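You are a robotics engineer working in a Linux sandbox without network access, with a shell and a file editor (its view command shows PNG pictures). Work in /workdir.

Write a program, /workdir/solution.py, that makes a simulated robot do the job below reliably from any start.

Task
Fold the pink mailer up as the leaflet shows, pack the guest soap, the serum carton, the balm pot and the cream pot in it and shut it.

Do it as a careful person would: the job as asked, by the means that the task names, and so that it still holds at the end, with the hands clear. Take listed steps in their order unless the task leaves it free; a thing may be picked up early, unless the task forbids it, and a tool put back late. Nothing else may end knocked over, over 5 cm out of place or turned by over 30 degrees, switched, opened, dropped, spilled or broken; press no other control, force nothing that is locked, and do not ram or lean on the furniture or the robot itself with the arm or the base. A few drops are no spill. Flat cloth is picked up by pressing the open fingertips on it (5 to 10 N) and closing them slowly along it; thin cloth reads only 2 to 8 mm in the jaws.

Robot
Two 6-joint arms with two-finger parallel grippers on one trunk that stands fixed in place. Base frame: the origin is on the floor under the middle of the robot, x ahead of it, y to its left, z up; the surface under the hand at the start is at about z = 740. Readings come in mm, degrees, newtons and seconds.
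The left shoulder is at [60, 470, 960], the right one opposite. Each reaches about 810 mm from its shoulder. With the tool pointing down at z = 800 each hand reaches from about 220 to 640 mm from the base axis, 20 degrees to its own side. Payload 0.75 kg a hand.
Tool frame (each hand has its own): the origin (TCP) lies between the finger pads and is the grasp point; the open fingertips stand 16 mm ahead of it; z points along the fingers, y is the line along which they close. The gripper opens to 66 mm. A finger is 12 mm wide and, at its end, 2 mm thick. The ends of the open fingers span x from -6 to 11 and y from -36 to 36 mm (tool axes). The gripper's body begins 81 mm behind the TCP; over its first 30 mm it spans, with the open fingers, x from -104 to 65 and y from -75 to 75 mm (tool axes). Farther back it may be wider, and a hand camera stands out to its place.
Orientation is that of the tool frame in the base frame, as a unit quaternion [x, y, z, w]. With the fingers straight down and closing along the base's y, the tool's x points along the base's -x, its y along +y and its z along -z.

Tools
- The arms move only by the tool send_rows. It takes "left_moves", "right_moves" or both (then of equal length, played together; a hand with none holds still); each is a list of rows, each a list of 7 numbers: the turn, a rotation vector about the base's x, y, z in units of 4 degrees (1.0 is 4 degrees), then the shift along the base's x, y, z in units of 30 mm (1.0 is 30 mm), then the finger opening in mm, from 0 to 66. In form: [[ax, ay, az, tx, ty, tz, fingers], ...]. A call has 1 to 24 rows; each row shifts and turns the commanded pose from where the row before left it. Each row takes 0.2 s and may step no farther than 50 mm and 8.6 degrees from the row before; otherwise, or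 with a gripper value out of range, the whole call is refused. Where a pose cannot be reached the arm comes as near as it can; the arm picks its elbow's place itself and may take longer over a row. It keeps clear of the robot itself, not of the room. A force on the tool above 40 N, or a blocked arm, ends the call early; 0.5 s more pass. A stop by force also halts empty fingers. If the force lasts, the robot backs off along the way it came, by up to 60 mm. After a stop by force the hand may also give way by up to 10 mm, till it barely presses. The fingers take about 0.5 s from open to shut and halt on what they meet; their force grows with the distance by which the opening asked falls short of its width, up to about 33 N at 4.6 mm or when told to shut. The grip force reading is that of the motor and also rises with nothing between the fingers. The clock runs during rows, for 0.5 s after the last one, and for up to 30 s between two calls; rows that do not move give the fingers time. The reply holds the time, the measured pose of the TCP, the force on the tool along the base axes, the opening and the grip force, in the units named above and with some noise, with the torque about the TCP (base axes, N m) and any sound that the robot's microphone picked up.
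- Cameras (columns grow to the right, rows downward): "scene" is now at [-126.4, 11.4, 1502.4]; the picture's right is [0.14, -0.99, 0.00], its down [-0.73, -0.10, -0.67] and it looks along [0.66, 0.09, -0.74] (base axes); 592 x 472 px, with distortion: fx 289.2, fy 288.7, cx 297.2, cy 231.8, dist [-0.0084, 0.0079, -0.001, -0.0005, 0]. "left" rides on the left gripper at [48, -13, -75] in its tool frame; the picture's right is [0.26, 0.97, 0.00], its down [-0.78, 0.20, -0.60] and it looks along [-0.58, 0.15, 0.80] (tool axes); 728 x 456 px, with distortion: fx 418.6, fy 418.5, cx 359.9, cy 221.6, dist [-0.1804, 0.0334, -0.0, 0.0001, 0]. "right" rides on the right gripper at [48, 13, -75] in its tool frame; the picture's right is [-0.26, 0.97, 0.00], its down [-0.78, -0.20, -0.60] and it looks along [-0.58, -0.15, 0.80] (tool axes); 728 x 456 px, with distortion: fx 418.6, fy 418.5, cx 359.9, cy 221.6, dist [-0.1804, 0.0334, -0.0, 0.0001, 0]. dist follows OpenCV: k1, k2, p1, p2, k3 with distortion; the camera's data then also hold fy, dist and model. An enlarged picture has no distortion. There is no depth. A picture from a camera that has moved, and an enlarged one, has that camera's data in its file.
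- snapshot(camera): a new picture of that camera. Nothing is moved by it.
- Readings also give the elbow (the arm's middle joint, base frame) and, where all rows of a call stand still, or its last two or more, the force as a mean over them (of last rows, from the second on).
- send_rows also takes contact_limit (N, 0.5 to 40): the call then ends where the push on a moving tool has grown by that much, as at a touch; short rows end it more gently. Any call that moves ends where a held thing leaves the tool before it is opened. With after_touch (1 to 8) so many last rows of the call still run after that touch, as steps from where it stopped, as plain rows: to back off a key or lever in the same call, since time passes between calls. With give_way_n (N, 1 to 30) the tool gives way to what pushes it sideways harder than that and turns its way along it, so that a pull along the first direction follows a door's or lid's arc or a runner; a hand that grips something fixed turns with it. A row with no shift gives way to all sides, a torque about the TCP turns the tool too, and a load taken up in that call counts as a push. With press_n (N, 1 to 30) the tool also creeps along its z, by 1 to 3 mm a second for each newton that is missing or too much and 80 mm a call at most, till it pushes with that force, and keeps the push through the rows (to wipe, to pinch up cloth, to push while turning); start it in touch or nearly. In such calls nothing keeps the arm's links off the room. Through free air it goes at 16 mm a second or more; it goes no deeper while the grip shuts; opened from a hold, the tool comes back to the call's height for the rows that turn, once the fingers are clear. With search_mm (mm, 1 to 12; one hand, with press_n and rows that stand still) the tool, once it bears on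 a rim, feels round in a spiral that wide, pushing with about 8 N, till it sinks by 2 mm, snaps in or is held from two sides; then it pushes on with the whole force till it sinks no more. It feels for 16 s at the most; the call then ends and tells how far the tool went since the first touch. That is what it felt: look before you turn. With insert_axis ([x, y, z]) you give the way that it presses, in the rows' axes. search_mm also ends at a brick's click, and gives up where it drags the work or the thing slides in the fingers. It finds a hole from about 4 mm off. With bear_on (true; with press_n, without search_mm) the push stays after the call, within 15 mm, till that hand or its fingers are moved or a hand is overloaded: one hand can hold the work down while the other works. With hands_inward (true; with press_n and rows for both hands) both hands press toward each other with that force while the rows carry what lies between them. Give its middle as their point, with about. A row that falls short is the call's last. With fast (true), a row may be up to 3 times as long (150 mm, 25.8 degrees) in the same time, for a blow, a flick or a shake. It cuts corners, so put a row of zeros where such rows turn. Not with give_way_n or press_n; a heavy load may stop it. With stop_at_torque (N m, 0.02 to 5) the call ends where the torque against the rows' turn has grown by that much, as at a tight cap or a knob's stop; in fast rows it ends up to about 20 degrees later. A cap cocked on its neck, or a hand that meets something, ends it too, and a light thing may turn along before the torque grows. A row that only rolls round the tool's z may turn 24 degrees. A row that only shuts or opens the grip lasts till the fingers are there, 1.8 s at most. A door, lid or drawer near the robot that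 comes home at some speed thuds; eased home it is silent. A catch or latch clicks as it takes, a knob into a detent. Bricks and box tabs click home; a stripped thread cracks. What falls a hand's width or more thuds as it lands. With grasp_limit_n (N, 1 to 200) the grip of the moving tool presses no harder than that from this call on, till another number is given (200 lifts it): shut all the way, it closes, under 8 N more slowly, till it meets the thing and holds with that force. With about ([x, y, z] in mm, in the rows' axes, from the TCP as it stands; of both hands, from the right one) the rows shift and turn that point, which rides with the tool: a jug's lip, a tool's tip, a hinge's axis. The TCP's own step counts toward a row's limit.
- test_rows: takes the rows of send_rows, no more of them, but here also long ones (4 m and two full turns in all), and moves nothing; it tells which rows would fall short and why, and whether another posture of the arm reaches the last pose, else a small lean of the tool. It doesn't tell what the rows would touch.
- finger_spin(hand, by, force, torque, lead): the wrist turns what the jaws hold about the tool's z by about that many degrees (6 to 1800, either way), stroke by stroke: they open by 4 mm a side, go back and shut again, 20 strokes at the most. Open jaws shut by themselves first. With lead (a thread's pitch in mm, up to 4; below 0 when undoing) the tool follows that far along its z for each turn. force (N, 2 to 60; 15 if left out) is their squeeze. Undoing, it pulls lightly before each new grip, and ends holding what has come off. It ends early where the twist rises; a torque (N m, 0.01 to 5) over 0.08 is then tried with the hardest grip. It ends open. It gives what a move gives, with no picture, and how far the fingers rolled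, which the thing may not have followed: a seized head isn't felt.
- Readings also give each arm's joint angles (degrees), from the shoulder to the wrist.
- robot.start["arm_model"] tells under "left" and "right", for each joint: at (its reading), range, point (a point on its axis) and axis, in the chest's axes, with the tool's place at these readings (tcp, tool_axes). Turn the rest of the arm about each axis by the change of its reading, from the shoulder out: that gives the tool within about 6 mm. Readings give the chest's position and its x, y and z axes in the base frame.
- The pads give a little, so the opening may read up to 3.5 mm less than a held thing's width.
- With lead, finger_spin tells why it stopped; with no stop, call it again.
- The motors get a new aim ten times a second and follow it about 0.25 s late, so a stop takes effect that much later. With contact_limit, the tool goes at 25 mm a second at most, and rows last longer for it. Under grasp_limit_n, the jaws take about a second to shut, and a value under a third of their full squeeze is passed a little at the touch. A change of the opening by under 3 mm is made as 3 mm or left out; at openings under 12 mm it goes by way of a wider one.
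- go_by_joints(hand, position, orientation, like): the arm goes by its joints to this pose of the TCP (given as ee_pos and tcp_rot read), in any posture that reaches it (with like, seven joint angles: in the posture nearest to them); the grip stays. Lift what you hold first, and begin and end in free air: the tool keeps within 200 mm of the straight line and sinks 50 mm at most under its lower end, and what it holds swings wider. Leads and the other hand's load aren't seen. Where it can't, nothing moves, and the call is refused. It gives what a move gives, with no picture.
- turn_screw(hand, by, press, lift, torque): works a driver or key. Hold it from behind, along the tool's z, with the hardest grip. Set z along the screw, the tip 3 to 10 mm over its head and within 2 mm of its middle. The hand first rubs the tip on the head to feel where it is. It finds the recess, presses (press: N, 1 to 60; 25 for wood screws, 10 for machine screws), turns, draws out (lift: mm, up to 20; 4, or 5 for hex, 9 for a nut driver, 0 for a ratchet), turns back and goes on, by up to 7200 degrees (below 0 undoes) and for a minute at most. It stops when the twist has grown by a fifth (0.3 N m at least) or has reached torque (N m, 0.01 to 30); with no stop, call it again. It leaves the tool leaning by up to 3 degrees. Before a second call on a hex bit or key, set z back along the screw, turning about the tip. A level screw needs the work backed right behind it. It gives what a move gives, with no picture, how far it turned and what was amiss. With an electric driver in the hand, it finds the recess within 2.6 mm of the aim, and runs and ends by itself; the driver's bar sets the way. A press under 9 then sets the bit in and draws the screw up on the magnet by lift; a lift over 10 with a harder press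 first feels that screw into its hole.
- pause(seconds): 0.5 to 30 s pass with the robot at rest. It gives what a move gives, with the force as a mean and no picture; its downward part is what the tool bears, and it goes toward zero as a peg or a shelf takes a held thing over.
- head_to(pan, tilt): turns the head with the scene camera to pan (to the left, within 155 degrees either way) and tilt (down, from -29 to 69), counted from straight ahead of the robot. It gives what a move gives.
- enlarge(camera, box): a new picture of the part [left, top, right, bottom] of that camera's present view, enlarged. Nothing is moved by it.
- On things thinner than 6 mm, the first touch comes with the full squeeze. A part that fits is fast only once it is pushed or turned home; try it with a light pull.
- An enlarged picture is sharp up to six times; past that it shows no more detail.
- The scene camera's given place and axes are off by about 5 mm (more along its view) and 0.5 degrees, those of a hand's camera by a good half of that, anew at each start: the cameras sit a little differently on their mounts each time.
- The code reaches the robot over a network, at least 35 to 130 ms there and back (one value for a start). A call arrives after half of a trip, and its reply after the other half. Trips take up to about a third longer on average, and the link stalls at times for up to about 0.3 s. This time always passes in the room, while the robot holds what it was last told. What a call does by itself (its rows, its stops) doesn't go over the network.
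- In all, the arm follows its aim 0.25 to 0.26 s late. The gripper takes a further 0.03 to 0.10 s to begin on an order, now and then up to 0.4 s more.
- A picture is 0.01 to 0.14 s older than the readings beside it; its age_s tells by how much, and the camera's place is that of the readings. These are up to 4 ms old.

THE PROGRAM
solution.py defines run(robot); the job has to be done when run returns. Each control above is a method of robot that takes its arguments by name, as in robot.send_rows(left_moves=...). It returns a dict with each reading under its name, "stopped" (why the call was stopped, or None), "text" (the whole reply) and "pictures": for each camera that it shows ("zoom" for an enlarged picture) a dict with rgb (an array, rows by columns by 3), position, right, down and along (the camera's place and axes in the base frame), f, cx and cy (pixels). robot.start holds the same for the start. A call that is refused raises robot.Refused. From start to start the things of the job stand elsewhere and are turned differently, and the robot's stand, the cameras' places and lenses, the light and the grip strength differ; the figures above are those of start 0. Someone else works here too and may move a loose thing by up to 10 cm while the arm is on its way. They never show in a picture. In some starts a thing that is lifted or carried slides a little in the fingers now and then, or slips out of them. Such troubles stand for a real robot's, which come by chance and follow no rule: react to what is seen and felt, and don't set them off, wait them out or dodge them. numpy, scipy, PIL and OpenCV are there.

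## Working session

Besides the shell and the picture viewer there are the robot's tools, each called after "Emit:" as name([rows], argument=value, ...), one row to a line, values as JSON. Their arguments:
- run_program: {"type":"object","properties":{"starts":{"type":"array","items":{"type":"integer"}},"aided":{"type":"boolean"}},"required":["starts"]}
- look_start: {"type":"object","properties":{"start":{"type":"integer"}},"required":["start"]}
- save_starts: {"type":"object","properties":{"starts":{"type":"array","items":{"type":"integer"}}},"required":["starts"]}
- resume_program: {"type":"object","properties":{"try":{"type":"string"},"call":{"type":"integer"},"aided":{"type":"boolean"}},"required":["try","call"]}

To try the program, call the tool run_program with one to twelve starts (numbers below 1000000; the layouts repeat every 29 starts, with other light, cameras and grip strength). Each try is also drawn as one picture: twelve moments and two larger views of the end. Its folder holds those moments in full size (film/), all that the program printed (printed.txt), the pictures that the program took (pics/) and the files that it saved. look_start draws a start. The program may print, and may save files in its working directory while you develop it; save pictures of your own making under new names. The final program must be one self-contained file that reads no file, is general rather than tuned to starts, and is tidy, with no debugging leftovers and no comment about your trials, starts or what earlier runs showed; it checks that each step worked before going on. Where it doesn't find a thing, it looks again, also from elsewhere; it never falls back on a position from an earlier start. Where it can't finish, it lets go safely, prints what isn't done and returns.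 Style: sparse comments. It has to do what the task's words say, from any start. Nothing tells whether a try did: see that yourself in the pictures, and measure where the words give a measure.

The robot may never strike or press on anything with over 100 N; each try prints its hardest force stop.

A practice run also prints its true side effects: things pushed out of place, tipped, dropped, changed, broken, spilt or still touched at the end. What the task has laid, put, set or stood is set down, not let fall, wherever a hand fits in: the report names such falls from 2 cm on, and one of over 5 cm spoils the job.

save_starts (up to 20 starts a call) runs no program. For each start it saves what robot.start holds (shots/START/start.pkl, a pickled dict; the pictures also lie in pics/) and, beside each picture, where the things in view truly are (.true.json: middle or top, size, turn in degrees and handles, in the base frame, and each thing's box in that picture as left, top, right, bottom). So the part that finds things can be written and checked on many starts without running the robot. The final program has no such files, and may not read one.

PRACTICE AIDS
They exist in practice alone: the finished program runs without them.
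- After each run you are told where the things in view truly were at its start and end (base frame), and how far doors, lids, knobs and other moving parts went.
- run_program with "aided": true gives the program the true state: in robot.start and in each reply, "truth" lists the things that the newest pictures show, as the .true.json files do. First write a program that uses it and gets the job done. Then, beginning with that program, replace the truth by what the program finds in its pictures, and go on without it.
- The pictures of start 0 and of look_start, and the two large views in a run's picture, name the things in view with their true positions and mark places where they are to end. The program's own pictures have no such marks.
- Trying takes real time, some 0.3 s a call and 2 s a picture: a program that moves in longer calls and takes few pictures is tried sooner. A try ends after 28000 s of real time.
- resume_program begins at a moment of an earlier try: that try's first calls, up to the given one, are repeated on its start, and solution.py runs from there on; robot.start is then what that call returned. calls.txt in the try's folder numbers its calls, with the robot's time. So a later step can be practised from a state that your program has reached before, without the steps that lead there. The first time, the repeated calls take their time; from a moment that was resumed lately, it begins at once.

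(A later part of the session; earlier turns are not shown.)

```bash
cd /workdir/dev; cat m_job.py
```

```text
# ---------------------------------------------------------------- the job

OTHER = {'left': 'right', 'right': 'left'}
WORK = vec(385, -110, -120)
SQUARE = vec(360, -135, -90)
ACROSS = vec(400, 0, -105)
PACK = vec(362, -28, -100)
# name: length, width, height, its place in the box and the hand's lean there
ITEMS = {'guest soap': (58, 38, 20, (43, 5), (-5, -15)), 'serum carton': (62, 22, 22, (1, 5), (0, -15)),
         'balm pot': (40, 40, 18, (-42, 26), (5, -25)), 'cream pot': (38, 38, 22, (-42, -19), (5, -8))}
HOLD = {'left': (-33, 8, tool((-6, -20), 66)), 'right': (40, 4, tool((9, -17), 85))}
CREASE = 280.0
FINGERS = np.array([(u * (5.5 + .325 * d), v * np.interp(d, (0, 16, 36, 51, 66), (2, 7.5, 17, 23, 26)), -d)
                    for d in range(0, 67, 2) for u in (-1, 1) for v in (-1, 1)])


def natural(side, P):
    """Tool axes for a fingertip at P: upright, or leaning back as far as the reach needs."""
    back = unit((shoulder(side) - P)[:2])
    for lean in range(0, 41, 2):
        R = tool(lean * back, atand(back[1], back[0]))
        if np.linalg.norm(P - (HAND + 16.5) * R[:, 2] - shoulder(side)) < 565:
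            return R


def steps(first, last, step):
    return np.linspace(first, last, int(abs(last - first) / step) + 2)[1:]


def kept(angle):
    """The bend that a crease keeps from a fold to this angle."""
    return .58 * (angle - 13)


class Job:
    def __init__(self, body, place):
        self.body, self.place = body, np.array(place, float)
        self.angles = {name: 0.0 for name in PANELS}

    def tip(self, p, R, gap=0.0, finger=0, force=(0, 0, 0)):
        return tip_pose(self.place, p, R, gap, finger, force)

    def goal(self, side):
        return self.body.arms[side].goal

    def rise(self, *sides, by=60, gap=None):
        """Takes the load off and lifts the hands straight up."""
        free = {s: self.goal(s).but(force=(0, 0, 0)) for s in sides}
        self.body.go({s: [g, g.but((0, 0, by), gap)] for s, g in free.items()})

    def travel(self, poses, height=110):
        """Takes the hands up, across and to straight above the poses."""
        def raised(p):
            return p.but(max(0, TABLE + height - p.p[2]) * UP, force=0 * UP)
        low = {s: raised(self.goal(s)) for s in poses if self.goal(s).p[2] < TABLE + height - 5}
        if low:
            self.body.go(low)
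        self.body.swing({s: raised(p) for s, p in poses.items()})

    def bear(self, poses, force):
        """Brings shut fingertips down on the card and presses with them; tells how much higher they found it."""
        self.travel(poses)
        self.body.go({s: p.but((0, 0, 8)) for s, p in poses.items()}, rest=1)
        self.body.settle(*poses, within=2)
        self.body.go({s: [p, p.but(force=-14 * UP)] for s, p in poses.items()}, step=3, rest=1)
        found = {s: self.body.arms[s].miss()[2] * UP for s in poses}
        self.body.go({s: [p.but(found[s], force=-f * UP) for f in (14, force)] for s, p in poses.items()}, rest=1)
        return found

    def grip_poses(self, grips, place):
        M, origin = frame(place)
        poses = {}
        for side, (x, y, *axes) in grips.items():
            P = origin + M @ vec(x, y, CARD)
            R = M @ axes[0] if axes else natural(side, P)
            if R is None or P[0] < 262:
                return None
            poses[side] = Pose(P - 16.5 * R[:, 2], R)
        return poses

    def slide(self, grips, target, force=20, stay=None):
        count = int(max(np.linalg.norm((target - self.place)[:2]) / 10, abs(target - self.place)[2] / 3, 3))
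        stages = [self.grip_poses(grips, p) for p in np.linspace(self.place, target, count + 1)]
        found = self.bear(stages[0], force)
        paths = {}
        for s in grips:
            track = [step[s].but(found[s]) for step in stages]
            paths[s] = [b.but(force=.4 * force * unit(b.p - a.p) - force * UP) for a, b in zip(track, track[1:])]
            paths[s] += [paths[s][-1], track[-1].but(force=-force * UP)]
        self.body.go(paths)
        self.rise(*(s for s in grips if s != stay), by=80)
        self.place = target.copy()

    def arrange(self, target, within):
        """Slides the flat blank to where both hands can work on it."""
        both = {'left': (-130, -15), 'right': (125, 20)}
        for _ in range(5):
            off = target - self.place
            if np.hypot(off[0], off[1]) < within and abs(off[2]) < within / 3:
                return
            shift = vec(off[0], off[1] - 10, 0)
            part = next((t for t in np.linspace(0, 1, 6) if self.grip_poses(both, self.place + t * shift)), 1)
            if part > 0:
                self.slide({'right': (45, 25)}, self.place + min(1, part + .2) * shift)
            else:
                self.slide(both, target)
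            self.locate()
        raise Failed('the blank does not slide into place')

    def on(self, panel, x, y, off=0.0, **angles):
        """A point of a panel, off its middle plane toward the inside, and the panel's axes."""
        R, t = fold({**self.angles, **{k.replace('_', ' '): v for k, v in angles.items()}})[panel]
        return R @ vec(x, y, CARD / 2 + off) + t, R

    def hold(self, side, x, y, lean, camera):
        self.bear({side: self.tip((x, y, CARD), tool(lean, camera))}, 21)

    def brace(self, side, force):
        """The holding hand's pose, pushing back against a force of the other hand."""
        held = self.goal(side)
        return held.but(force=held.force[2] * UP - .6 * force * vec(1, 1, 0))

    def lifter(self, panel, along, camera, lean=(0, 0), skew=0.0):
        """A maker of poses for the open finger that works from outside on a wall, by angle and distance from its crease."""
        out = vec(*PANELS[panel][2], 0)
        axis = np.abs(np.cross(UP, out))
        hinge = vec(*PANELS[panel][1], CARD / 2) + along * axis

        def at(angle, r, tilt, push=0, lift=0, down=0, deep=0, gap=62, finger=1):
            R = rv(tilt * np.cross(UP, out)) @ tool(lean, camera)
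            way, inward = cosd(angle) * out + sind(angle) * UP, cosd(angle) * UP - sind(angle) * out
            return self.tip(hinge + r * way - CARD / 2 * inward + deep * R[:, 2], R, gap,
                            finger * np.sign(R[:, 1] @ out), lift * inward - push * unit(way + skew * axis) - down * UP)
        return at

    def flick(self, side, at, r, push, lift, angles):
        """Sets a fingertip against a flat edge and lifts it by friction, far enough for the crease to keep a bend."""
        body, other = self.body, OTHER[side]
        self.travel({side: at(0, r + 4, 4)})
        body.go({side: at(0, r + 4, 4, deep=-7)}, rest=1)
        body.settle(side)
        body.go({side: [at(0, r + 4, 4), at(0, r + 4, 4, down=2), at(0, r - 1, 4, 2, down=3)]}, step=3)
        last = at(0, r - 1, 4, push, down=3)
        body.go({side: last, other: self.brace(other, last.force)}, rest=1)
        off = body.arms[side].miss() * vec(1, 1, 0)
        self.locate('hooked')
        body.play({side: [at(a, r - 1, 4 + a / 4, push * min(1, 32 / a), min(a / 15, 1) * lift).but(off) for a in angles]})
        top = angles[-1]
        body.go({side: [at(top, r + 3, 4 + top / 4), at(top, r + 12, 4 + top / 4, deep=-40)],
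                 other: self.brace(other, 0 * UP)})

    def sweep(self, side, arc, firm=False):
        """Follows an arc while the other hand holds against it; if firm, pushes on till the end is reached."""
        body, other = self.body, OTHER[side]
        body.play({side: arc + arc[-1:], other: [self.brace(other, p.force) for p in arc]})
        for _ in range(3 * firm):
            last = self.goal(side)
            way = unit(last.force)
            short = -body.arms[side].miss() @ way
            if short < 1 or np.linalg.norm(last.force) > 24:
                break
            body.go({side: last.but(force=last.force + min(short, 6) * way)}, rest=1)

    def scoop(self, side, at, edge, start, top, tilt, deep, gap, step):
        """Gets the finger under a raised edge; gives the poses that take the panel on to top degrees."""
        below = min(deep, (edge * sind(start) - 1) / cosd(tilt(start)))
        before = at(start, edge + 10, tilt(start), deep=below - 3, gap=gap)
        self.travel({side: before})
        self.body.go({side: before}, rest=1)
        self.body.settle(side, within=2)

        def pose(a, load):
            lift = np.clip(load, 0, 1) * CREASE / (edge - deep / 2)
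            if a + tilt(a) < 90:
                return at(a, edge, tilt(a), lift=lift, deep=min(deep, below + edge * sind(a - start) / 2), gap=gap)
            return at(a, edge - deep, tilt(a), lift=lift, gap=gap)

        self.body.go({side: pose(start, 0)}, step=6)
        return [pose(a, (a - start) / 12) for a in steps(start, top, step)]

    def fold_front(self, top):
        at = self.lifter('front', -36, 0)
        self.sweep('left', self.scoop('left', at, 57.8, self.angles['front'], top, lambda a: 25, 18, 32, 8), True)
        rest = kept(top) - 8
        self.sweep('left', [at(a, 40, 25, lift=min(7, (a - rest) / 6), gap=32) for a in steps(top, rest, 12)])
        self.rise('left')

    def fold_back(self, top):
        """Takes the wall over by the tuck, then slides down the lid and presses on the wall itself."""
        start = self.angles['back'] + .7 * self.angles['lid']
        self.sweep('right', self.scoop('right', self.lifter('back', -10, 0, (24, 0)), 219, start, 130,
                                       lambda a: np.interp(a, (0, 40, 100, 130), (16, 30, 35, 55)), 24, 50, 6))
        self.locate('130', 220, (0, 40, 70))
        slide = []
        for r in steps(195, 48, 14):
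            at = self.lifter('back', np.interp(r, (48, 195), (-45, -10)), 0, (np.interp(r, (48, 195), (8, 24)), 0))
            slide.append(at(130, r, np.interp(r, (48, 160), (22, 55)), lift=CREASE / r,
                            gap=np.interp(r, (110, 170), (0, 50))))
        self.sweep('right', slide)
        self.locate('slid', 220, (0, 40, 70))
        self.sweep('right', [at(a, 48, 22, lift=np.interp(a, (138, 160), (6, 14)), gap=0) for a in steps(130, top, 5)], True)
        self.locate('top', 220, (0, 40, 70))
        self.sweep('right', [at(a, 48, np.interp(a, (80, 130), (38, 22)), lift=np.interp(a, (85, 140), (0, 6)),
                                gap=np.interp(a, (100, 150), (50, 0)), finger=-1)
                             for a in steps(top, 80, 8)])
        self.body.go({'right': self.goal('right').but(frame(self.place)[0] @ vec(45, 30, 15))})

    def against(self, panel, x, y, R, force, gap=0.0, finger=0, **angles):
        """The pose of a finger (0: both, shut), with its tip over x, y of a panel, that pushes on its outside."""
        P, A = self.on(panel, x, y, -CARD / 2, **angles)
        outline = np.array(PANELS[panel][3], np.float32)
        hull = FINGERS.copy()
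        hull[hull[:, 1] * finger < 0, 1] = 0
        ahead = max(w for u, v, w in hull @ R.T @ A if cv2.pointPolygonTest(outline, (x + u, y + v), False) >= 0)
        return self.tip(P - ahead * A[:, 2], R, gap, finger, force * A[:, 2])

    def fold_ear(self, side, wall, top):
        name, k, start = '%s %s ear' % (side, wall), SIDE[side], self.angles['%s %s ear' % (side, wall)]
        outward = frame(self.place)[0] @ vec(-k, 0, 0)

        def pose(a, load):
            t, load = np.clip((a - 20) / 140, 0, 1), np.clip(load, 0, 1)
            if wall == 'front':
                r, y, R = 33, -96, tool((-k * 10, 10 * t - 4), 90 + k * (20 + 25 * t))
            else:
                r, y, R = 42 - 6 * t, 86, tool((-k * (42 - 4 * k - 11 * t), -6 - 20 * t), 90 + k * 32)
            give = {wall: self.angles[wall] + 5 * load * cosd(a)}
            return self.against(name, -k * (90 + r), y, R, load * 90 / r, **give, **{name: a})

        first = pose(start - 18, 0)
        away = first.but(30 * outward + 25 * UP)
        self.travel({side: away}, 90)
        self.body.go({side: [away, first]}, rest=1)
        self.sweep(side, [pose(a, (a - start) / 15) for a in steps(start - 18, top, 11)], True)
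        self.locate('top', 130, (-k * 70, 0, 40))
        self.sweep(side, [pose(a, (a - 85) / 50) for a in steps(top, 72, 14)])
        self.body.go({side: self.goal(side).but(50 * outward + 30 * UP)})

    def stand(self, side, wall):
        """Pushes a wall that its ears have laid back upright again."""
        k = SIDE[side]
        outward = frame(self.place)[0] @ vec(-k, 0, 0)
        if wall == 'front':
            panel, x, y, R, top, force = wall, 68, -98, tool((-k * 10, 6), 270 - k * 35), 95, 2
        else:
            panel, x, y, R, top, force = side + ' wing', 112, 172, tool((-k * 10, 18), 270 - k * 20), 97, 1
        arc = [self.against(panel, -k * x, y, R, force * np.clip((a - 60) / 30, 0, 1), **{wall: a})
               for a in steps(self.angles[wall] - 16, top, 7)]
        self.enter(side, arc[0])
        self.sweep(side, arc)
        self.locate('top', 130, (-k * 70, 0, 40))
        self.sweep(side, [p.but(force=0 * UP) for p in arc[-2:1:-1]])
        self.body.go({side: self.goal(side).but(70 * outward + 10 * UP)})

    def enter(self, side, pose, rise=20):
        """Comes in from the hand's own end of the box, having turned clear of the lid."""
        M, origin = frame(self.place)

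        def outside(p):
            x, y, z = (p.p - origin) @ M
            return Pose(origin + M @ vec(-SIDE[side] * max(235, abs(x)), np.clip(y, -40, 90), max(z, 90)), p.R, p.gap)
        self.body.go({side: outside(self.goal(side))})
        self.body.swing({side: outside(pose)})
        self.body.go({side: [pose.but(M @ vec(-SIDE[side] * 50, 0, rise)), pose]}, rest=1)

    def raise_side(self, side):
        name = side + ' outer'

        def at(a, *args, **more):
            return self.lifter(name, 0, 90, (0, np.interp(a, (45, 100), (-1, -10))))(a, *args, **more)
        tip = self.on(side + ' inner', -SIDE[side] * 214.4, 0)[0]
        start = atand(tip[2] - CARD / 2, abs(tip[0]) - 93.3)
        self.sweep(side, self.scoop(side, at, 117, start, 108, lambda a: 20, 18, 50, 7))
        self.watch(side, 'pass1')
        self.sweep(side, [at(a, 104, 20, lift=np.clip((a - 55) / 25, 0, 2), gap=50) for a in steps(108, 45, 10)])
        self.body.go({side: self.goal(side).but(70 * UP)})

    def roll_side(self, side):
        """The inner finger takes the inner wall over and down, the outer one backs the outer wall."""
        k = SIDE[side]

        def pose(p, tilt, gap, force, lean=-12):
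            R = tool((-k * tilt, lean), 90 + k * (lean + 12))
            return self.tip((-k * p[0], 0, p[1]), R, gap, np.sign(k * R[0, 1]), (-k * force[0], 0, force[1]))

        def rising(a, load):
            out, up = vec(cosd(22), -sind(22)), vec(sind(22), cosd(22))
            edge = vec(93.3, CARD / 2) + 120 * vec(cosd(a), sind(a))
            return pose(edge - 25 * up + 13 * out, 22, 62, np.clip(load, 0, 1) * 1.6 * vec(-sind(a), cosd(a)),
                        np.interp(a, (55, 104), (-2, -12)))

        def rolling(a):
            top = min(a - 25, 90)
            p = vec(93, 59.5) + 6.8 * vec(-sind(top), cosd(top)) + 35 * vec(-sind(a), cosd(a)) + 2 * vec(cosd(a), sind(a))
            tilt = np.interp(a, (80, 140), (22, 0))
            gap = min(62, (95.5 + np.interp(a, (100, 135), (20, 0)) - p[0]) / cosd(tilt))
            return pose(p, tilt, gap, (np.interp(a, (30, 90, 120), (-4, -1, -2)), np.interp(a, (30, 90, 130), (-2.5, -5, -6))))

        start = self.angles[side + ' outer'] + 6
        self.travel({side: rising(start - 14, 0)})
        self.body.go({side: rising(start - 14, 0)}, rest=1)
        self.sweep(side, [rising(a, (a - start) / 12) for a in steps(start - 14, 104, 7)] + [rolling(a) for a in steps(40, 115, 8)])
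        self.withdraw(OTHER[side])
        self.body.play({side: [rolling(a) for a in steps(115, 150, 8)]})
        self.watch(side, 'rolled')

    def lock_side(self, side):
        """Pinches the wall shut at its foot, so that the tabs ride over the base, and rocks them into their slots."""
        k, body = SIDE[side], self.body

        def astride(depth, rock, gap, width, down=0):
            way, across = vec(-k * sind(rock), 0, -cosd(rock)), vec(k * cosd(rock), 0, -sind(rock))
            return self.tip(vec(-k * 95.2, 0, 59.5) + depth * way + width / 2 * across, tool((k * rock, -12), 90), gap,
                            force=-down * UP)

        body.go({side: [astride(51, 0, 31, 31, 3), astride(51, 0, 31, 10, 2)]}, step=4, rest=1)
        body.play({side: [astride(51, 0, 0, 10, 2)] * 6})
        self.watch(side, 'shut')
        body.go({side: [astride(50, a, 0, (9 + 50 * sind(a)) / cosd(a), 8) for a in (4, 8, 12)]}, turn=2, rest=1)
        self.watch(side, 'rocked')
        body.play({side: [astride(50, 12, 34, 20)] * 3})
        body.go({side: [astride(45, 0, 34, 10), astride(-25, 0, 34, 10), astride(-25, 0, 0, 10)]}, rest=1)
        top = self.tip((-k * 88.5, 0, 61), tool((-k * 8, -12), 90 + k * 55))
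        body.go({side: top.but(12 * UP)}, rest=1)
        body.settle(side, within=1.5)
        body.go({side: [top, top.but(force=frame(self.place)[0] @ vec(k * 2, 0, -24))]}, step=4, rest=2)
        self.watch(side, 'pressed')
        self.rise(side)

    def withdraw(self, side):
        """Takes a hand up out of the box and off to its own side."""
        k, free = SIDE[side], self.goal(side).but(force=0 * UP)
        outward = frame(self.place)[0] @ vec(-k, 0, 0)
        self.body.go({side: [free, free.but(35 * UP + 18 * outward), free.but(85 * UP + 35 * outward),
                             self.tip((-k * 190, -30, 120), tool((-k * 10, -8), 90 + k * 35))]})

    def drag(self, side, shift):
        """Slides the box with the hand that holds it down."""
        held = self.goal(side)
        pull = held.but(force=held.force[2] * (UP - .4 * unit(shift)))
        self.body.go({side: [pull, pull.but(shift), held.but(shift)]}, step=10)
        self.place[:2] += shift[:2]

    def fold_wing(self, side):
        """The front finger takes the wing round; pinched flat on the lid, it then stays square to it."""
        name, k, body = side + ' wing', SIDE[side], self.body
        M = frame(self.place)[0]
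        R = tool((-k * 45, 0), 90 + k * 90)
        front, lid = -np.sign(R[1, 1]), self.on('lid', 0, 168)[0][1]

        def pose(a, load):
            ahead = 37 * sind(a) + 2 - 12 * max(0, cosd(a)) ** 2
            gap = np.clip(ahead + np.interp(a, (110, 150), (24, 3)), 0, 64)
            return self.against(name, -k * 119, 168, R, np.clip(load, 0, 1) * 4, gap, front, **{name: a})

        start = self.angles[name]
        first = pose(start - 20, 0)
        self.enter(side, first)
        self.sweep(side, [pose(a, (a - start) / 15) for a in steps(start - 20, 150, 10)])
        self.watch(side, 'round')
        flat = self.tip((-k * 48, lid - 1.5, 112), R, self.goal(side).gap)
        body.go({side: flat}, step=4)
        body.play({side: [flat.but(gap=0)] * 8})
        self.watch(side, 'flat')
        self.sweep(side, [pose(a, (a - 100) / 50) for a in steps(160, 70, 12)])
        body.go({side: self.goal(side).but(M @ vec(-k * 70, 0, 20))})

    def crease_tuck(self, top):
        """Takes the tuck by its corner and turns it forward."""
        body = self.body

        def pose(a, gap, back=0):
            P, A = self.on('tuck', -50, 250, tuck=a)
            way = sind(18) * A[:, 0] - cosd(18) * A[:, 1]
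            return self.tip(P - back * way, aim(way, -A[:, 2]), gap)

        start = self.angles['tuck']
        self.enter('left', pose(start, 44, 60))
        body.go({'left': pose(start, 44)}, rest=1)
        body.play({'left': [pose(start, 0)] * 6})
        self.watch('left', 'held')
        body.play({'left': [pose(a, 0) for a in steps(start, top, 4)]})
        self.watch('left', 'turned')
        body.play({'left': [pose(a, 30) for a in steps(top, kept(top), 6)]})
        body.go({'left': pose(kept(top), 30, 60)})

    def close_lid(self):
        """The lower finger steers the tuck in behind the front wall, the upper one then presses the lid down."""
        body, M = self.body, frame(self.place)[0]

        def steering(lid, tuck, load):
            R = tool((0, -np.interp(lid, (0, 50), (55, 45))), 180)
            p = self.against('tuck', 0, 260, R, 0, np.interp(lid, (55, 68), (50, 43)), np.sign(-R[2, 1]), lid=lid, tuck=tuck)
            return p.but(force=-7 * np.clip(load, 0, 1) * M @ self.on('lid', 0, 0, lid=lid)[1][:, 1])

        def pressing(lid, tilt, gap, force):
            R = tool((0, -tilt), 180)
            P, A = self.on('lid', 0, 197, -CARD / 2, lid=lid)
            return self.tip(P, R, gap, np.sign(R[2, 1]), force * A[:, 2])

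        lid, tuck = self.angles['lid'], self.angles['tuck']
        first = steering(lid, tuck - 20, 0)
        body.go({'left': [first.but(M @ vec(0, -30, 25)), first]}, rest=1)
        self.sweep('left', [steering(lid, a, (a - tuck) / 12) for a in steps(tuck - 20, 114, 7)])
        self.watch('left', 'steered')
        self.sweep('left', [steering(a, 114, 1) for a in steps(lid, 50, 5)])
        self.watch('left', 'half')
        self.sweep('left', [steering(a, 114, 1) for a in steps(50, 68, 4)])
        self.watch('left', 'in')
        body.go({'left': [pressing(70, 45, 40, 4), pressing(72, 25, 62, 5)], 'right': self.brace('right', 0 * UP)}, turn=4)
        self.watch('left', 'over')
        body.go({'left': [pressing(80, 22, 62, 8), pressing(90, 18, 62, 10), pressing(90, 18, 62, 22)]}, step=4, rest=2)
        self.watch('left', 'down')
        self.rise('left')

    def grasp_axes(self, name, P, turn):
        """The tool axes for taking a thing that leave the arm the most room."""
        length, width, _, _, lean = ITEMS[name]

        def room(R):
            q, B = ik('left', P - 23 * R[:, 2], R), P + (HAND_POINTS - 23 * UP) @ R.T
            if q is None or abs(q[4]) < 12:
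                return -99
            plate = np.maximum(B[:, 0] - 170, B[:, 2] - 850).min()
            column = np.linalg.norm((B - shoulder('left'))[:, :2], axis=1).min() - 95
            return min(slack(q), abs(q[4]), plate, column, 30) - .05 * (B[:, 0].max() - P[0])

        turns = turn + 90 + (np.arange(0, 360, 180) if length > width else np.arange(0, 360, 15))
        return max((rz(a) @ tool((0, lean[1]), 90) for a in turns), key=room)

    def pack(self, name):
        body, arm = self.body, self.body.arms['left']
        length, width, height, slot, lean = ITEMS[name]
        M, origin = frame(self.place)
        inside = M @ tool(lean, 90)
        via = Pose(vec(320, 250, 870), inside, 66)
        P, turn = self.find(name)
        R = self.grasp_axes(name, P, turn)
        grasp = Pose(P + 12 * UP - 10 * R[:, 2], R, min(66, width + 26))
        body.go({'left': via})
        body.swing({'left': grasp.but(90 * UP)})
        body.go({'left': grasp.but(30 * UP)}, rest=1)
        body.settle('left')
        body.go({'left': grasp}, step=10, rest=1)
        body.play({'left': [grasp.but(gap=0)]}, grasp_limit_n=8)
        note(name, 'gap', arm.gap, body.reply['left_grip_force'], arm.miss())
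        body.go({'left': grasp.but(90 * UP, 0)}, step=15)
        body.swing({'left': via.but(gap=0)})
        down = Pose(origin + M @ vec(*slot, CARD + 12) - 10 * inside[:, 2], inside)
        station = Pose(origin + M @ vec(-150, -45, 125), inside)
        above = down.but(-95 * inside[:, 2])
        body.go({'left': [station, above, down.but(-30 * inside[:, 2])]}, rest=1)
        body.settle('left')
        body.go({'left': [down.but(10 * UP), down.but(force=-2 * UP)]}, step=6, rest=1)
        note(name, 'gap', arm.gap, body.reply['left_grip_force'], arm.miss() @ M)
        loose = arm.gap + 6
        body.play({'left': [down.but(gap=loose)] * 2})
        body.go({'left': [above.but(gap=loose), station.but(gap=loose)]}, step=15)
```

```bash
cd /workdir/dev; cat d_vis.py e_cal.py z_dev.py
```

```text
# ---------------------------------------------------------------- seeing


BLANK_EDGES = [
    [(0, -103.3), (5.5, -104.8), (9.5, -108.8), (11, -114.3), (90, -114.3), (90.3, -112.2), (117.7, -110.5),
     (142.5, -96.6), (142.5, -63.8), (138.8, -60.1)],
    [(152.1, -53.9), (214.4, -50.6), (214.4, -41)], [(214.4, -18.5), (214.4, 18.5)],
    [(214.4, 41), (214.4, 50.6), (152.1, 53.9)],
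    [(138.8, 60.1), (142.5, 63.8), (142.5, 96.6), (117.7, 110.5), (90.3, 112.2)],
    [(90.2, 119), (98.5, 122.9), (107, 129.5), (115, 138.4), (123, 149.7), (131, 163.5), (131, 200.1),
     (82.7, 217.2), (82.5, 223.9), (77.4, 224), (77.4, 254), (75.7, 262.3), (70.6, 269.7), (64, 274),
     (55.5, 275.8), (0, 275.8)],
    [(84.5, 17.7), (84.5, 41.7)], [(89.4, 41.7), (89.4, 17.7)],
    [(84.5, -41.7), (84.5, -17.7)], [(89.4, -17.7), (89.4, -41.7)]]


def blank_outline(step=4):
    points, normals = [], []
    for line in BLANK_EDGES:
        for a, b in zip(np.array(line, float), np.array(line[1:], float)):
            length = np.linalg.norm(b - a)
            if length < 6:
                continue
            n, d = int(max(1, (length - 3) // step)), (b - a) / length
            for t in (np.arange(n) + .5) / n:
                p = a + d * (1.5 + t * (length - 3))
                for s in (1, -1):
                    points.append([s * p[0], p[1], CARD])
                    normals.append([s * d[1], -d[0], 0])
    return np.array(points), np.array(normals)


def sample(image, uv):
    u = uv.reshape(len(uv), -1, 2).astype(np.float32)
    got = cv2.remap(image, u[..., 0], u[..., 1], cv2.INTER_LINEAR, borderMode=cv2.BORDER_REPLICATE)
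    return got.reshape(uv.shape[:-1] + image.shape[2:])


class View:
    """A picture with its lens and the pose of its camera."""

    def __init__(self, picture):
        self.rgb = np.asarray(picture['rgb'])
        self.size = vec(*self.rgb.shape[1::-1])
        self.focal = vec(picture['f'], picture.get('fy', picture['f']))
        self.centre = vec(picture['cx'], picture['cy'])
        self.dist = None if picture.get('dist') is None else np.array(picture['dist'], float)
        self.t = vec(*picture['position'])
        self.R = Rotation.from_matrix(np.stack([picture[k] for k in ('right', 'down', 'along')], 1)).as_matrix()
        self.given = (self.t, self.R)

    def project(self, P, t=None, R=None):
        V = (P - (self.t if t is None else t)) @ (self.R if R is None else R)
        xy = V[..., :2] / np.maximum(V[..., 2:], 5)
        if self.dist is not None:
            k1, k2, p1, p2, k3 = self.dist
            x, y = xy[..., 0], xy[..., 1]
            r = np.minimum(x * x + y * y, 2.5)
            s = 1 + r * (k1 + r * (k2 + r * k3))
            xy = np.stack([x * s + 2 * p1 * x * y + p2 * (r + 2 * x * x),
                           y * s + p1 * (r + 2 * y * y) + 2 * p2 * x * y], -1)
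        return self.centre + self.focal * xy

    def inside(self, uv, margin=4):
        return np.all((uv > margin) & (uv < self.size - 1 - margin), -1)

    def box(self, P, radius):
        """The part of the picture that shows a ball round P."""
        half = min(radius * self.focal[0] / ((P - self.t) @ self.R[:, 2]), self.size[1] / 2) * self.size / self.size[1]
        low = np.clip(self.project(P) - half, 0, self.size - 2 * half)
        return [*low, *(low + 2 * half)]


def pink_and_blue(rgb):
    r, g, b = np.moveaxis(cv2.GaussianBlur(rgb.astype(np.float32), (0, 0), .8), 2, 0)
    pink = (r - g > .045 * r) & (b - g > .015 * r) & (r > .82 * b) & (r > 90) & (g > .55 * r)
    blue = (b - r > .17 * b) & (g > r) & (b > g) & (b > 80)
    return pink, blue


def fit_blank(view, t, R):
    """The camera's pose in the frame of the flat blank, from a guess of it."""
    P, N = blank_outline()
    slot = (np.abs(P[:, 0]) < 90) & (np.abs(P[:, 1]) < 45)
    pink, blue = pink_and_blue(view.rgb)
    kind = cv2.GaussianBlur(pink.astype(np.float32) - blue, (0, 0), 1)
    red = view.rgb[..., 0].astype(np.float32)

    def pixels(x, Q):
        return view.project(Q, t + x[3:], R @ rv(x[:3]))

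    x = np.zeros(6)
    for reach in (70, 45, 25, 14, 8, 4, 3, 3):
        uv = pixels(x, P)
        n = (pixels(x, P + np.cross(UP, N) * .5) - uv)[:, ::-1] * [1, -1]
        n /= np.linalg.norm(n, axis=1)[:, None] + 1e-9
        n *= np.sign(((pixels(x, P + N * .5) - uv) * n).sum(1))[:, None]
        if reach > 4:
            s = np.arange(-reach - 4, reach + 5.)
            v = sample(kind, uv[:, None] + s[:, None] * n[:, None])
            g, s = v[:, :-8] - v[:, 8:], s[4:-4]
            g = (g > 1.3) * (g - .3 * np.abs(s) / reach)
            w = (g > 0) & (np.abs(s - s[g.argmax(1), None]) < 5)
            ok = (g.max(1) > 0) & ~slot
        else:
            s = np.arange(-reach, reach + .01, .25)
            v = sample(red, uv[:, None] + s[:, None] * n[:, None])
            g, s = v[:, :-4] - v[:, 4:], s[2:-2]
            w = np.maximum(g - .6 * g.max(1)[:, None], 0) * (np.abs(s - s[g.argmax(1), None]) < 1.7)
            beyond = np.where(slot, sample(red, uv + 7 * n) > 70, sample(kind, uv + 7 * n) < -.3)
            ok = (g.max(1) > 6) & (sample(kind, uv - 3 * n) > .5) & beyond
        ok &= view.inside(uv)
        if ok.sum() < 30:
            return None
        edge = (uv + ((w * s).sum(1) / (w.sum(1) + 1e-6))[:, None] * n)[ok]
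        prior = vec(.1, .1, .1, .03, .03, .03) * (reach if reach > 4 else .3)
        fit = least_squares(lambda y: np.r_[((pixels(y, P[ok]) - edge) * n[ok]).sum(1), y * prior], x,
                            loss='cauchy', f_scale=max(.4, reach / 6), max_nfev=12)
        x = fit.x
    good = (np.abs(fit.fun[:-6]) < .8).sum()
    if good < 70 or good < .7 * ok.sum():
        return None
    return t + x[3:], R @ rv(x[:3]), fit.jac.T @ fit.jac


def hand_camera(side, q, offset, mount, given):
    """True pose of a hand's camera from its given pose."""
    (p0, R0), (p1, R1) = fk(side, q), fk(side, q + offset)
    turn = R1 @ R0.T
    return p1 + turn @ (given[0] - p0) + R1 @ mount[:3], turn @ given[1] @ rv(mount[3:])


def fit_arms(shots, guess):
    """Joint offsets and camera mounts of both arms and the blank's x, y and yaw, from views of the blank."""
    spread = np.tile(vec(1.5, .3, .4, 3, 1.5, 3, 3, 3, 3, .3, .3, .3), 2)
    first = {'left': 0, 'right': 12}

    def misfit(x):
        origin, M = vec(x[24], x[25], TABLE), rz(x[26])
        out = [x[:24] / spread]
        for side, q, given, (t, R, weight) in shots:
            k = first[side]
            tc, Rc = hand_camera(side, q, x[k:k + 6], x[k + 6:k + 12], given)
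            out.append(weight @ np.r_[logr(R.T @ M.T @ Rc), (tc - origin) @ M - t])
        return np.concatenate(out)

    floor = np.diag(vec(.06, .06, .06, .35, .35, .35) ** 2)
    shots = [(s, q, g, (t, R, np.linalg.cholesky(np.linalg.inv(.25 * np.linalg.inv(info) + floor)).T))
             for s, q, g, (t, R, info) in shots]
    fit = least_squares(misfit, np.r_[np.zeros(24), guess], loss='soft_l1', f_scale=2)
    return {s: fit.x[k:k + 12] for s, k in first.items()}, fit.x[24:], np.sqrt(np.mean(fit.fun[24:] ** 2))


HAND_POINTS = np.array([[0, 35, 16], [0, -35, 16], [-110, 22, -90], [-110, -22, -90], [-85, 0, -135], [66, 13, -85],
                        [66, -13, -85], [20, 75, -75], [-20, 75, -75], [20, -75, -75], [-20, -75, -75],
                        [0, 30, -200], [0, -30, -200]], float)
PARK = {s: Pose(vec(330, 450 * k, 1060), DOWN, 66) for s, k in SIDE.items()}


def survey_poses(side, place):
    """Varied postures whose camera shows the blank."""
    M, origin, k = rz(place[2]), vec(place[0], place[1], TABLE), SIDE[side]
    eye, sight = vec(49, -13 * k, -75), unit([-.45, .13 * k, .9])
    rng, found = np.random.default_rng(0), []
    for _ in range(6000):
        R = rz(rng.uniform(-180, 180)) @ ry(rng.uniform(0, 55)) @ rz(rng.uniform(-180, 180)) @ DOWN
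        if (R @ sight)[2] > -.7:
            continue
        p = origin + M @ vec(0, 35, 0) - R @ (sight * rng.uniform(280, 350) + eye)
        q, B = ik(side, p, R), p + HAND_POINTS @ R.T
        if q is None or slack(q) < 12 or q[4] < 25 or abs(q[3]) > 70 or abs(q[5]) > 130 or B[:, 2].min() < 860:
            continue
        if np.any((B[:, 0] < 220) & (B[:, 2] < 900)) or np.any((B[:, 0] > 430) & (B[:, 1] > 20) & (B[:, 2] < 1050)):
            continue
        found.append((q, Pose(p, R, 66)))
        if len(found) == 150:
            break
    Q = np.array([q for q, _ in found]) * vec(1, 1, 1, 1.5, 1.5, .7)
    chosen = [int(np.linalg.norm(Q - Q.mean(0), axis=1).argmin())]
    while len(chosen) < min(6, len(found)):
        chosen.append(int(np.linalg.norm(Q[:, None] - Q[chosen], axis=2).min(1).argmax()))
    return [found[i][1] for i in sorted(chosen, key=lambda i: Q[i, 5] * k)]


def calibrate(body, place):
    shots = []
    for side, arm in body.arms.items():
        for pose in survey_poses(side, place):
            body.swing({side: pose})
            view = View(body.look(side))
            M, origin = rz(place[2]), vec(place[0], place[1], TABLE)
            fit = fit_blank(view, (view.t - origin) @ M, M.T @ view.R)
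            if fit is not None:
                shots.append((side, arm.q.copy(), view.given, fit))
        body.swing({side: PARK[side]})
    errors, place, rms = fit_arms(shots, place)
    for side, arm in body.arms.items():
        arm.offset, arm.mount = errors[side][:6], errors[side][6:]
        arm.goal = Pose(*fk(side, arm.target + arm.offset), 66)
    note('cal', len(shots), rms, errors, place)
    return place

import pickle, os, glob
np.set_printoptions(precision=2, suppress=True, linewidth=170)
_out=open('out.txt','a')
def note(*a): print(*a,file=_out,flush=True)
_call=Body.call; CALLS=[0]; LOG=[]
def _logged(self,name,**k):
    r=_call(self,name,**k); CALLS[0]+=1
    for l in r.get('text','').split('\n'):
        if 'ound' in l or 'click' in l or 'stopped' in l: note(CALLS[0],'>>',l[:170])
    return r
Body.call=_logged
def checkpoint(body,tag,**extra):
    pickle.dump(dict(arms={s:{**{k:v for k,v in a.__dict__.items() if k!='lens'},'goal':a.goal.__dict__} for s,a in body.arms.items()},calls=CALLS[0],**extra),open(f'ck_{tag}.pkl','wb')); note('== checkpoint',tag,'call',CALLS[0])
def restore(robot,run,tag):
    d=pickle.load(open(glob.glob(f'/workdir/runs/{run}*/ck_{tag}.pkl')[0],'rb'))
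    body=Body.__new__(Body); body.robot=robot; body.reply=robot.start; body.arms={}
    for s,v in d['arms'].items():
        a=Arm.__new__(Arm); a.__dict__.update(v); a.goal=Pose(**v['goal']); body.arms[s]=a
    CALLS[0]=d['calls']; return body,d
def thing(r,name):
    for t in r.get('truth') or []:
        if t['name']==name: return t
def angles(r):
    o=[f"{t['name'][12:].replace('left ','L').replace('right ','R').replace(' wall','').replace(' ','')}={t['now']:.{int(abs(t['now'])<5)}f}" for t in r.get('truth') or [] if 'now' in t and abs(t['now'])>=0.5]
    m=thing(r,'pink mailer')
    return ' '.join(o)+(f" | {m['centre']} {m['yaw']} t{m['tilt']}" if m else '')
SC=[]
def peek(body,place,tag,radius=150,at=(0,0,30)):
    if not SC: SC.append(View(body.look('scene')))
    r=body.call('enlarge',camera='scene',box=[int(v) for v in SC[0].box(vec(place[0],place[1],TABLE)+rz(place[2])@vec(*at),radius)])
    M=rz(place[2])
    note(CALLS[0],tag,angles(r),*[f"{s[0]}: miss{(a.miss()@M).round(1)} F{(a.felt@M).round(0)} g{a.gap:.0f}" for s,a in body.arms.items() if a.pose()[0][2]<980])
    im=r['pictures']['zoom']['rgb'][:,:,::-1].copy(); os.makedirs('v',exist_ok=True); cv2.imwrite(f'v/{CALLS[0]:03d}_{tag.replace(" ","_")}.png',im)
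    return r
def begin(robot):
    body=Body(robot); m=thing(robot.start,'pink mailer')
    for s in SIDE: body.home(s,PARK[s])
    place=calibrate(body,vec(m['centre'][0],m['centre'][1],m['yaw']))
    checkpoint(body,'cal',place=place); return body,place
def hpeek(body,place,side,tag,P=None,radius=25):
    a=body.arms[side]; M=rz(place[2]); O=vec(place[0],place[1],TABLE)
    if P is None: r=body.call('snapshot',camera=side); im=r['pictures'][side]['rgb']
    else:
        if not hasattr(a,'lens'): a.lens=View(body.look(side)); a.lens.rel=((a.lens.t-a.read_pose[0])@a.read_pose[1],a.read_pose[1].T@a.lens.R)
        a.lens.t,a.lens.R=a.lens.rel
        r=body.call('enlarge',camera=side,box=[int(v) for v in a.lens.box(vec(*P),radius)]); im=r['pictures']['zoom']['rgb']
    p,R=a.pose()
    note(CALLS[0],tag,angles(r),f"P{((p+R@vec(*(P if P is not None else (0,0,16.5)))-O)@M).round(1)} miss{(a.miss()@M).round(1)} F{(a.felt@M).round(0)} g{a.gap:.1f}")
    os.makedirs('v',exist_ok=True); cv2.imwrite(f'v/{CALLS[0]:03d}_{tag.replace(" ","_")}.png',im[:,:,::-1].copy())
    return r
def short(n): return n[12:].replace('wall top','top').replace(' wall','').replace('lid wing','wing').replace(' flap','')
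def true_place(r,angles=None):
    m=thing(r,'pink mailer')
    if not m: return None
    A=dict(angles or {}); T={short(t['name']):t for t in r['truth'] if 'now' in t}; A.update({n:t['now'] for n,t in T.items()})
    F=fold(A); P=[(0,0)]; Q=[m['centre'][:2]]
    for n,t in T.items():
        o=np.array(PANELS[n][3]); c=vec(*(o.min(0)+o.max(0))/2,1.4); P.append((F[n][0]@c+F[n][1])[:2]); Q.append(t['centre'][:2])
    P,Q=np.array(P),np.array(Q)
    if len(P)<4: return vec(*m['centre'][:2],m['yaw'])
    return least_squares(lambda x:(x[:2]+P@rz(x[2])[:2,:2].T-Q).ravel(),vec(*m['centre'][:2],m['yaw']),loss='cauchy',f_scale=.6).x
def _locate(self,tag='loc',radius=190,at=(0,20,40)):
    r=peek(self.body,self.place,tag,radius,at)
    for t in r.get('truth') or []:
        if 'now' in t: self.angles[short(t['name'])]=t['now']
    p=true_place(r,self.angles)
    if p is not None: self.place=p+getattr(self,'delta',0)
    return r
Job.locate=_locate
def ck(job,tag): checkpoint(job.body,tag,place=job.place,job={k:v for k,v in job.__dict__.items() if k not in('body','scene')})
def rejob(robot,run,tag):
    body,d=restore(robot,run,tag); job=Job(body,d['place']); job.__dict__.update(d.get('job',{})); return job

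def prepare(robot):
    body=Body(robot); job=Job(body,true_place(robot.start))
    for s in SIDE: body.home(s,PARK[s])
    job.locate('start'); job.arrange(WORK,25); body.swing(PARK); job.locate()
    p=calibrate(body,job.place); job.delta=p-job.place; job.place=p; note('delta',job.delta); job.arrange(WORK,7); body.swing(PARK); job.locate(); ck(job,'work'); return job
def torques(body,side):
    a=body.arms[side]; p,R,P,A=chain(side,a.q); T=np.cross(A,p-P)@a.felt/1000+A@vec(*body.reply[side+'_torque'])
    qc=ik(side,*a.command,like=a.q); w=gravity(side,a.q); push=np.cross(A,p-P)@a.goal.force/1000
    note('    tau',-T[:5].round(2),'e',(qc-a.q)[:5].round(2),'push',push[:5].round(2),'way',a.way[:5].round(0),'dq',(a.q-getattr(a,'last',a.q))[:5].round(1)); a.last=a.q.copy()

def look(job,tag,*panels,radius=190,at=(0,20,40)):
    """truth of given panels by narrow zooms; ? marks a stale angle"""
    r=job.locate(tag,radius,at); seen={short(t['name']) for t in r['truth'] if 'now' in t}
    for n in panels:
        if n not in seen:
            o=np.array(PANELS[n][3]); c=job.on(n,*(o.min(0)+o.max(0))/2)[0]
            r2=job.body.call('enlarge',camera='scene',box=[int(v) for v in SC[0].box(frame(job.place)[1]+rz(job.place[2])@c,45)])
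            for t in r2.get('truth') or []:
                if 'now' in t: job.angles[short(t['name'])]=t['now']; seen.add(short(t['name']))
    if any(n not in seen for n in panels):
        for s in SIDE:
            if job.body.arms[s].pose()[0][2]<980:
                for t in job.body.call('snapshot',camera=s).get('truth') or []:
                    if 'now' in t: job.angles[short(t['name'])]=t['now']; seen.add(short(t['name']))
    note('     ',*[f"{n}={job.angles[n]}{'' if n in seen else '?'}" for n in panels])
def _watch(self,side,tag):
    look(self,tag,side+' outer',side+' top',side+' inner',radius=110,at=(-SIDE[side]*85,0,45))
Job.watch=_watch

def _find(self,name):
    for cam in ('scene','left'):
        t=thing(self.body.call('enlarge',camera='scene',box=[120,200,290,335]) if cam=='scene' else self.body.call('snapshot',camera=cam),name)
        if t: return vec(*t['centre'][:2],t['foot_top_z'][0]),t['yaw']
Job.find=_find
def items(job,tag):
    r=peek(job.body,job.place,tag,120,(0,0,20)); M,O=frame(job.place-getattr(job,'delta',0))
    note('   ',*[f"{n[:5]}{((vec(*t['centre'])-O)@M).round().astype(int).tolist()}y{wrap(t['yaw']-job.place[2],180):.0f}t{t['tilt']}" for n in ITEMS for t in [thing(r,n)] if t])
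```

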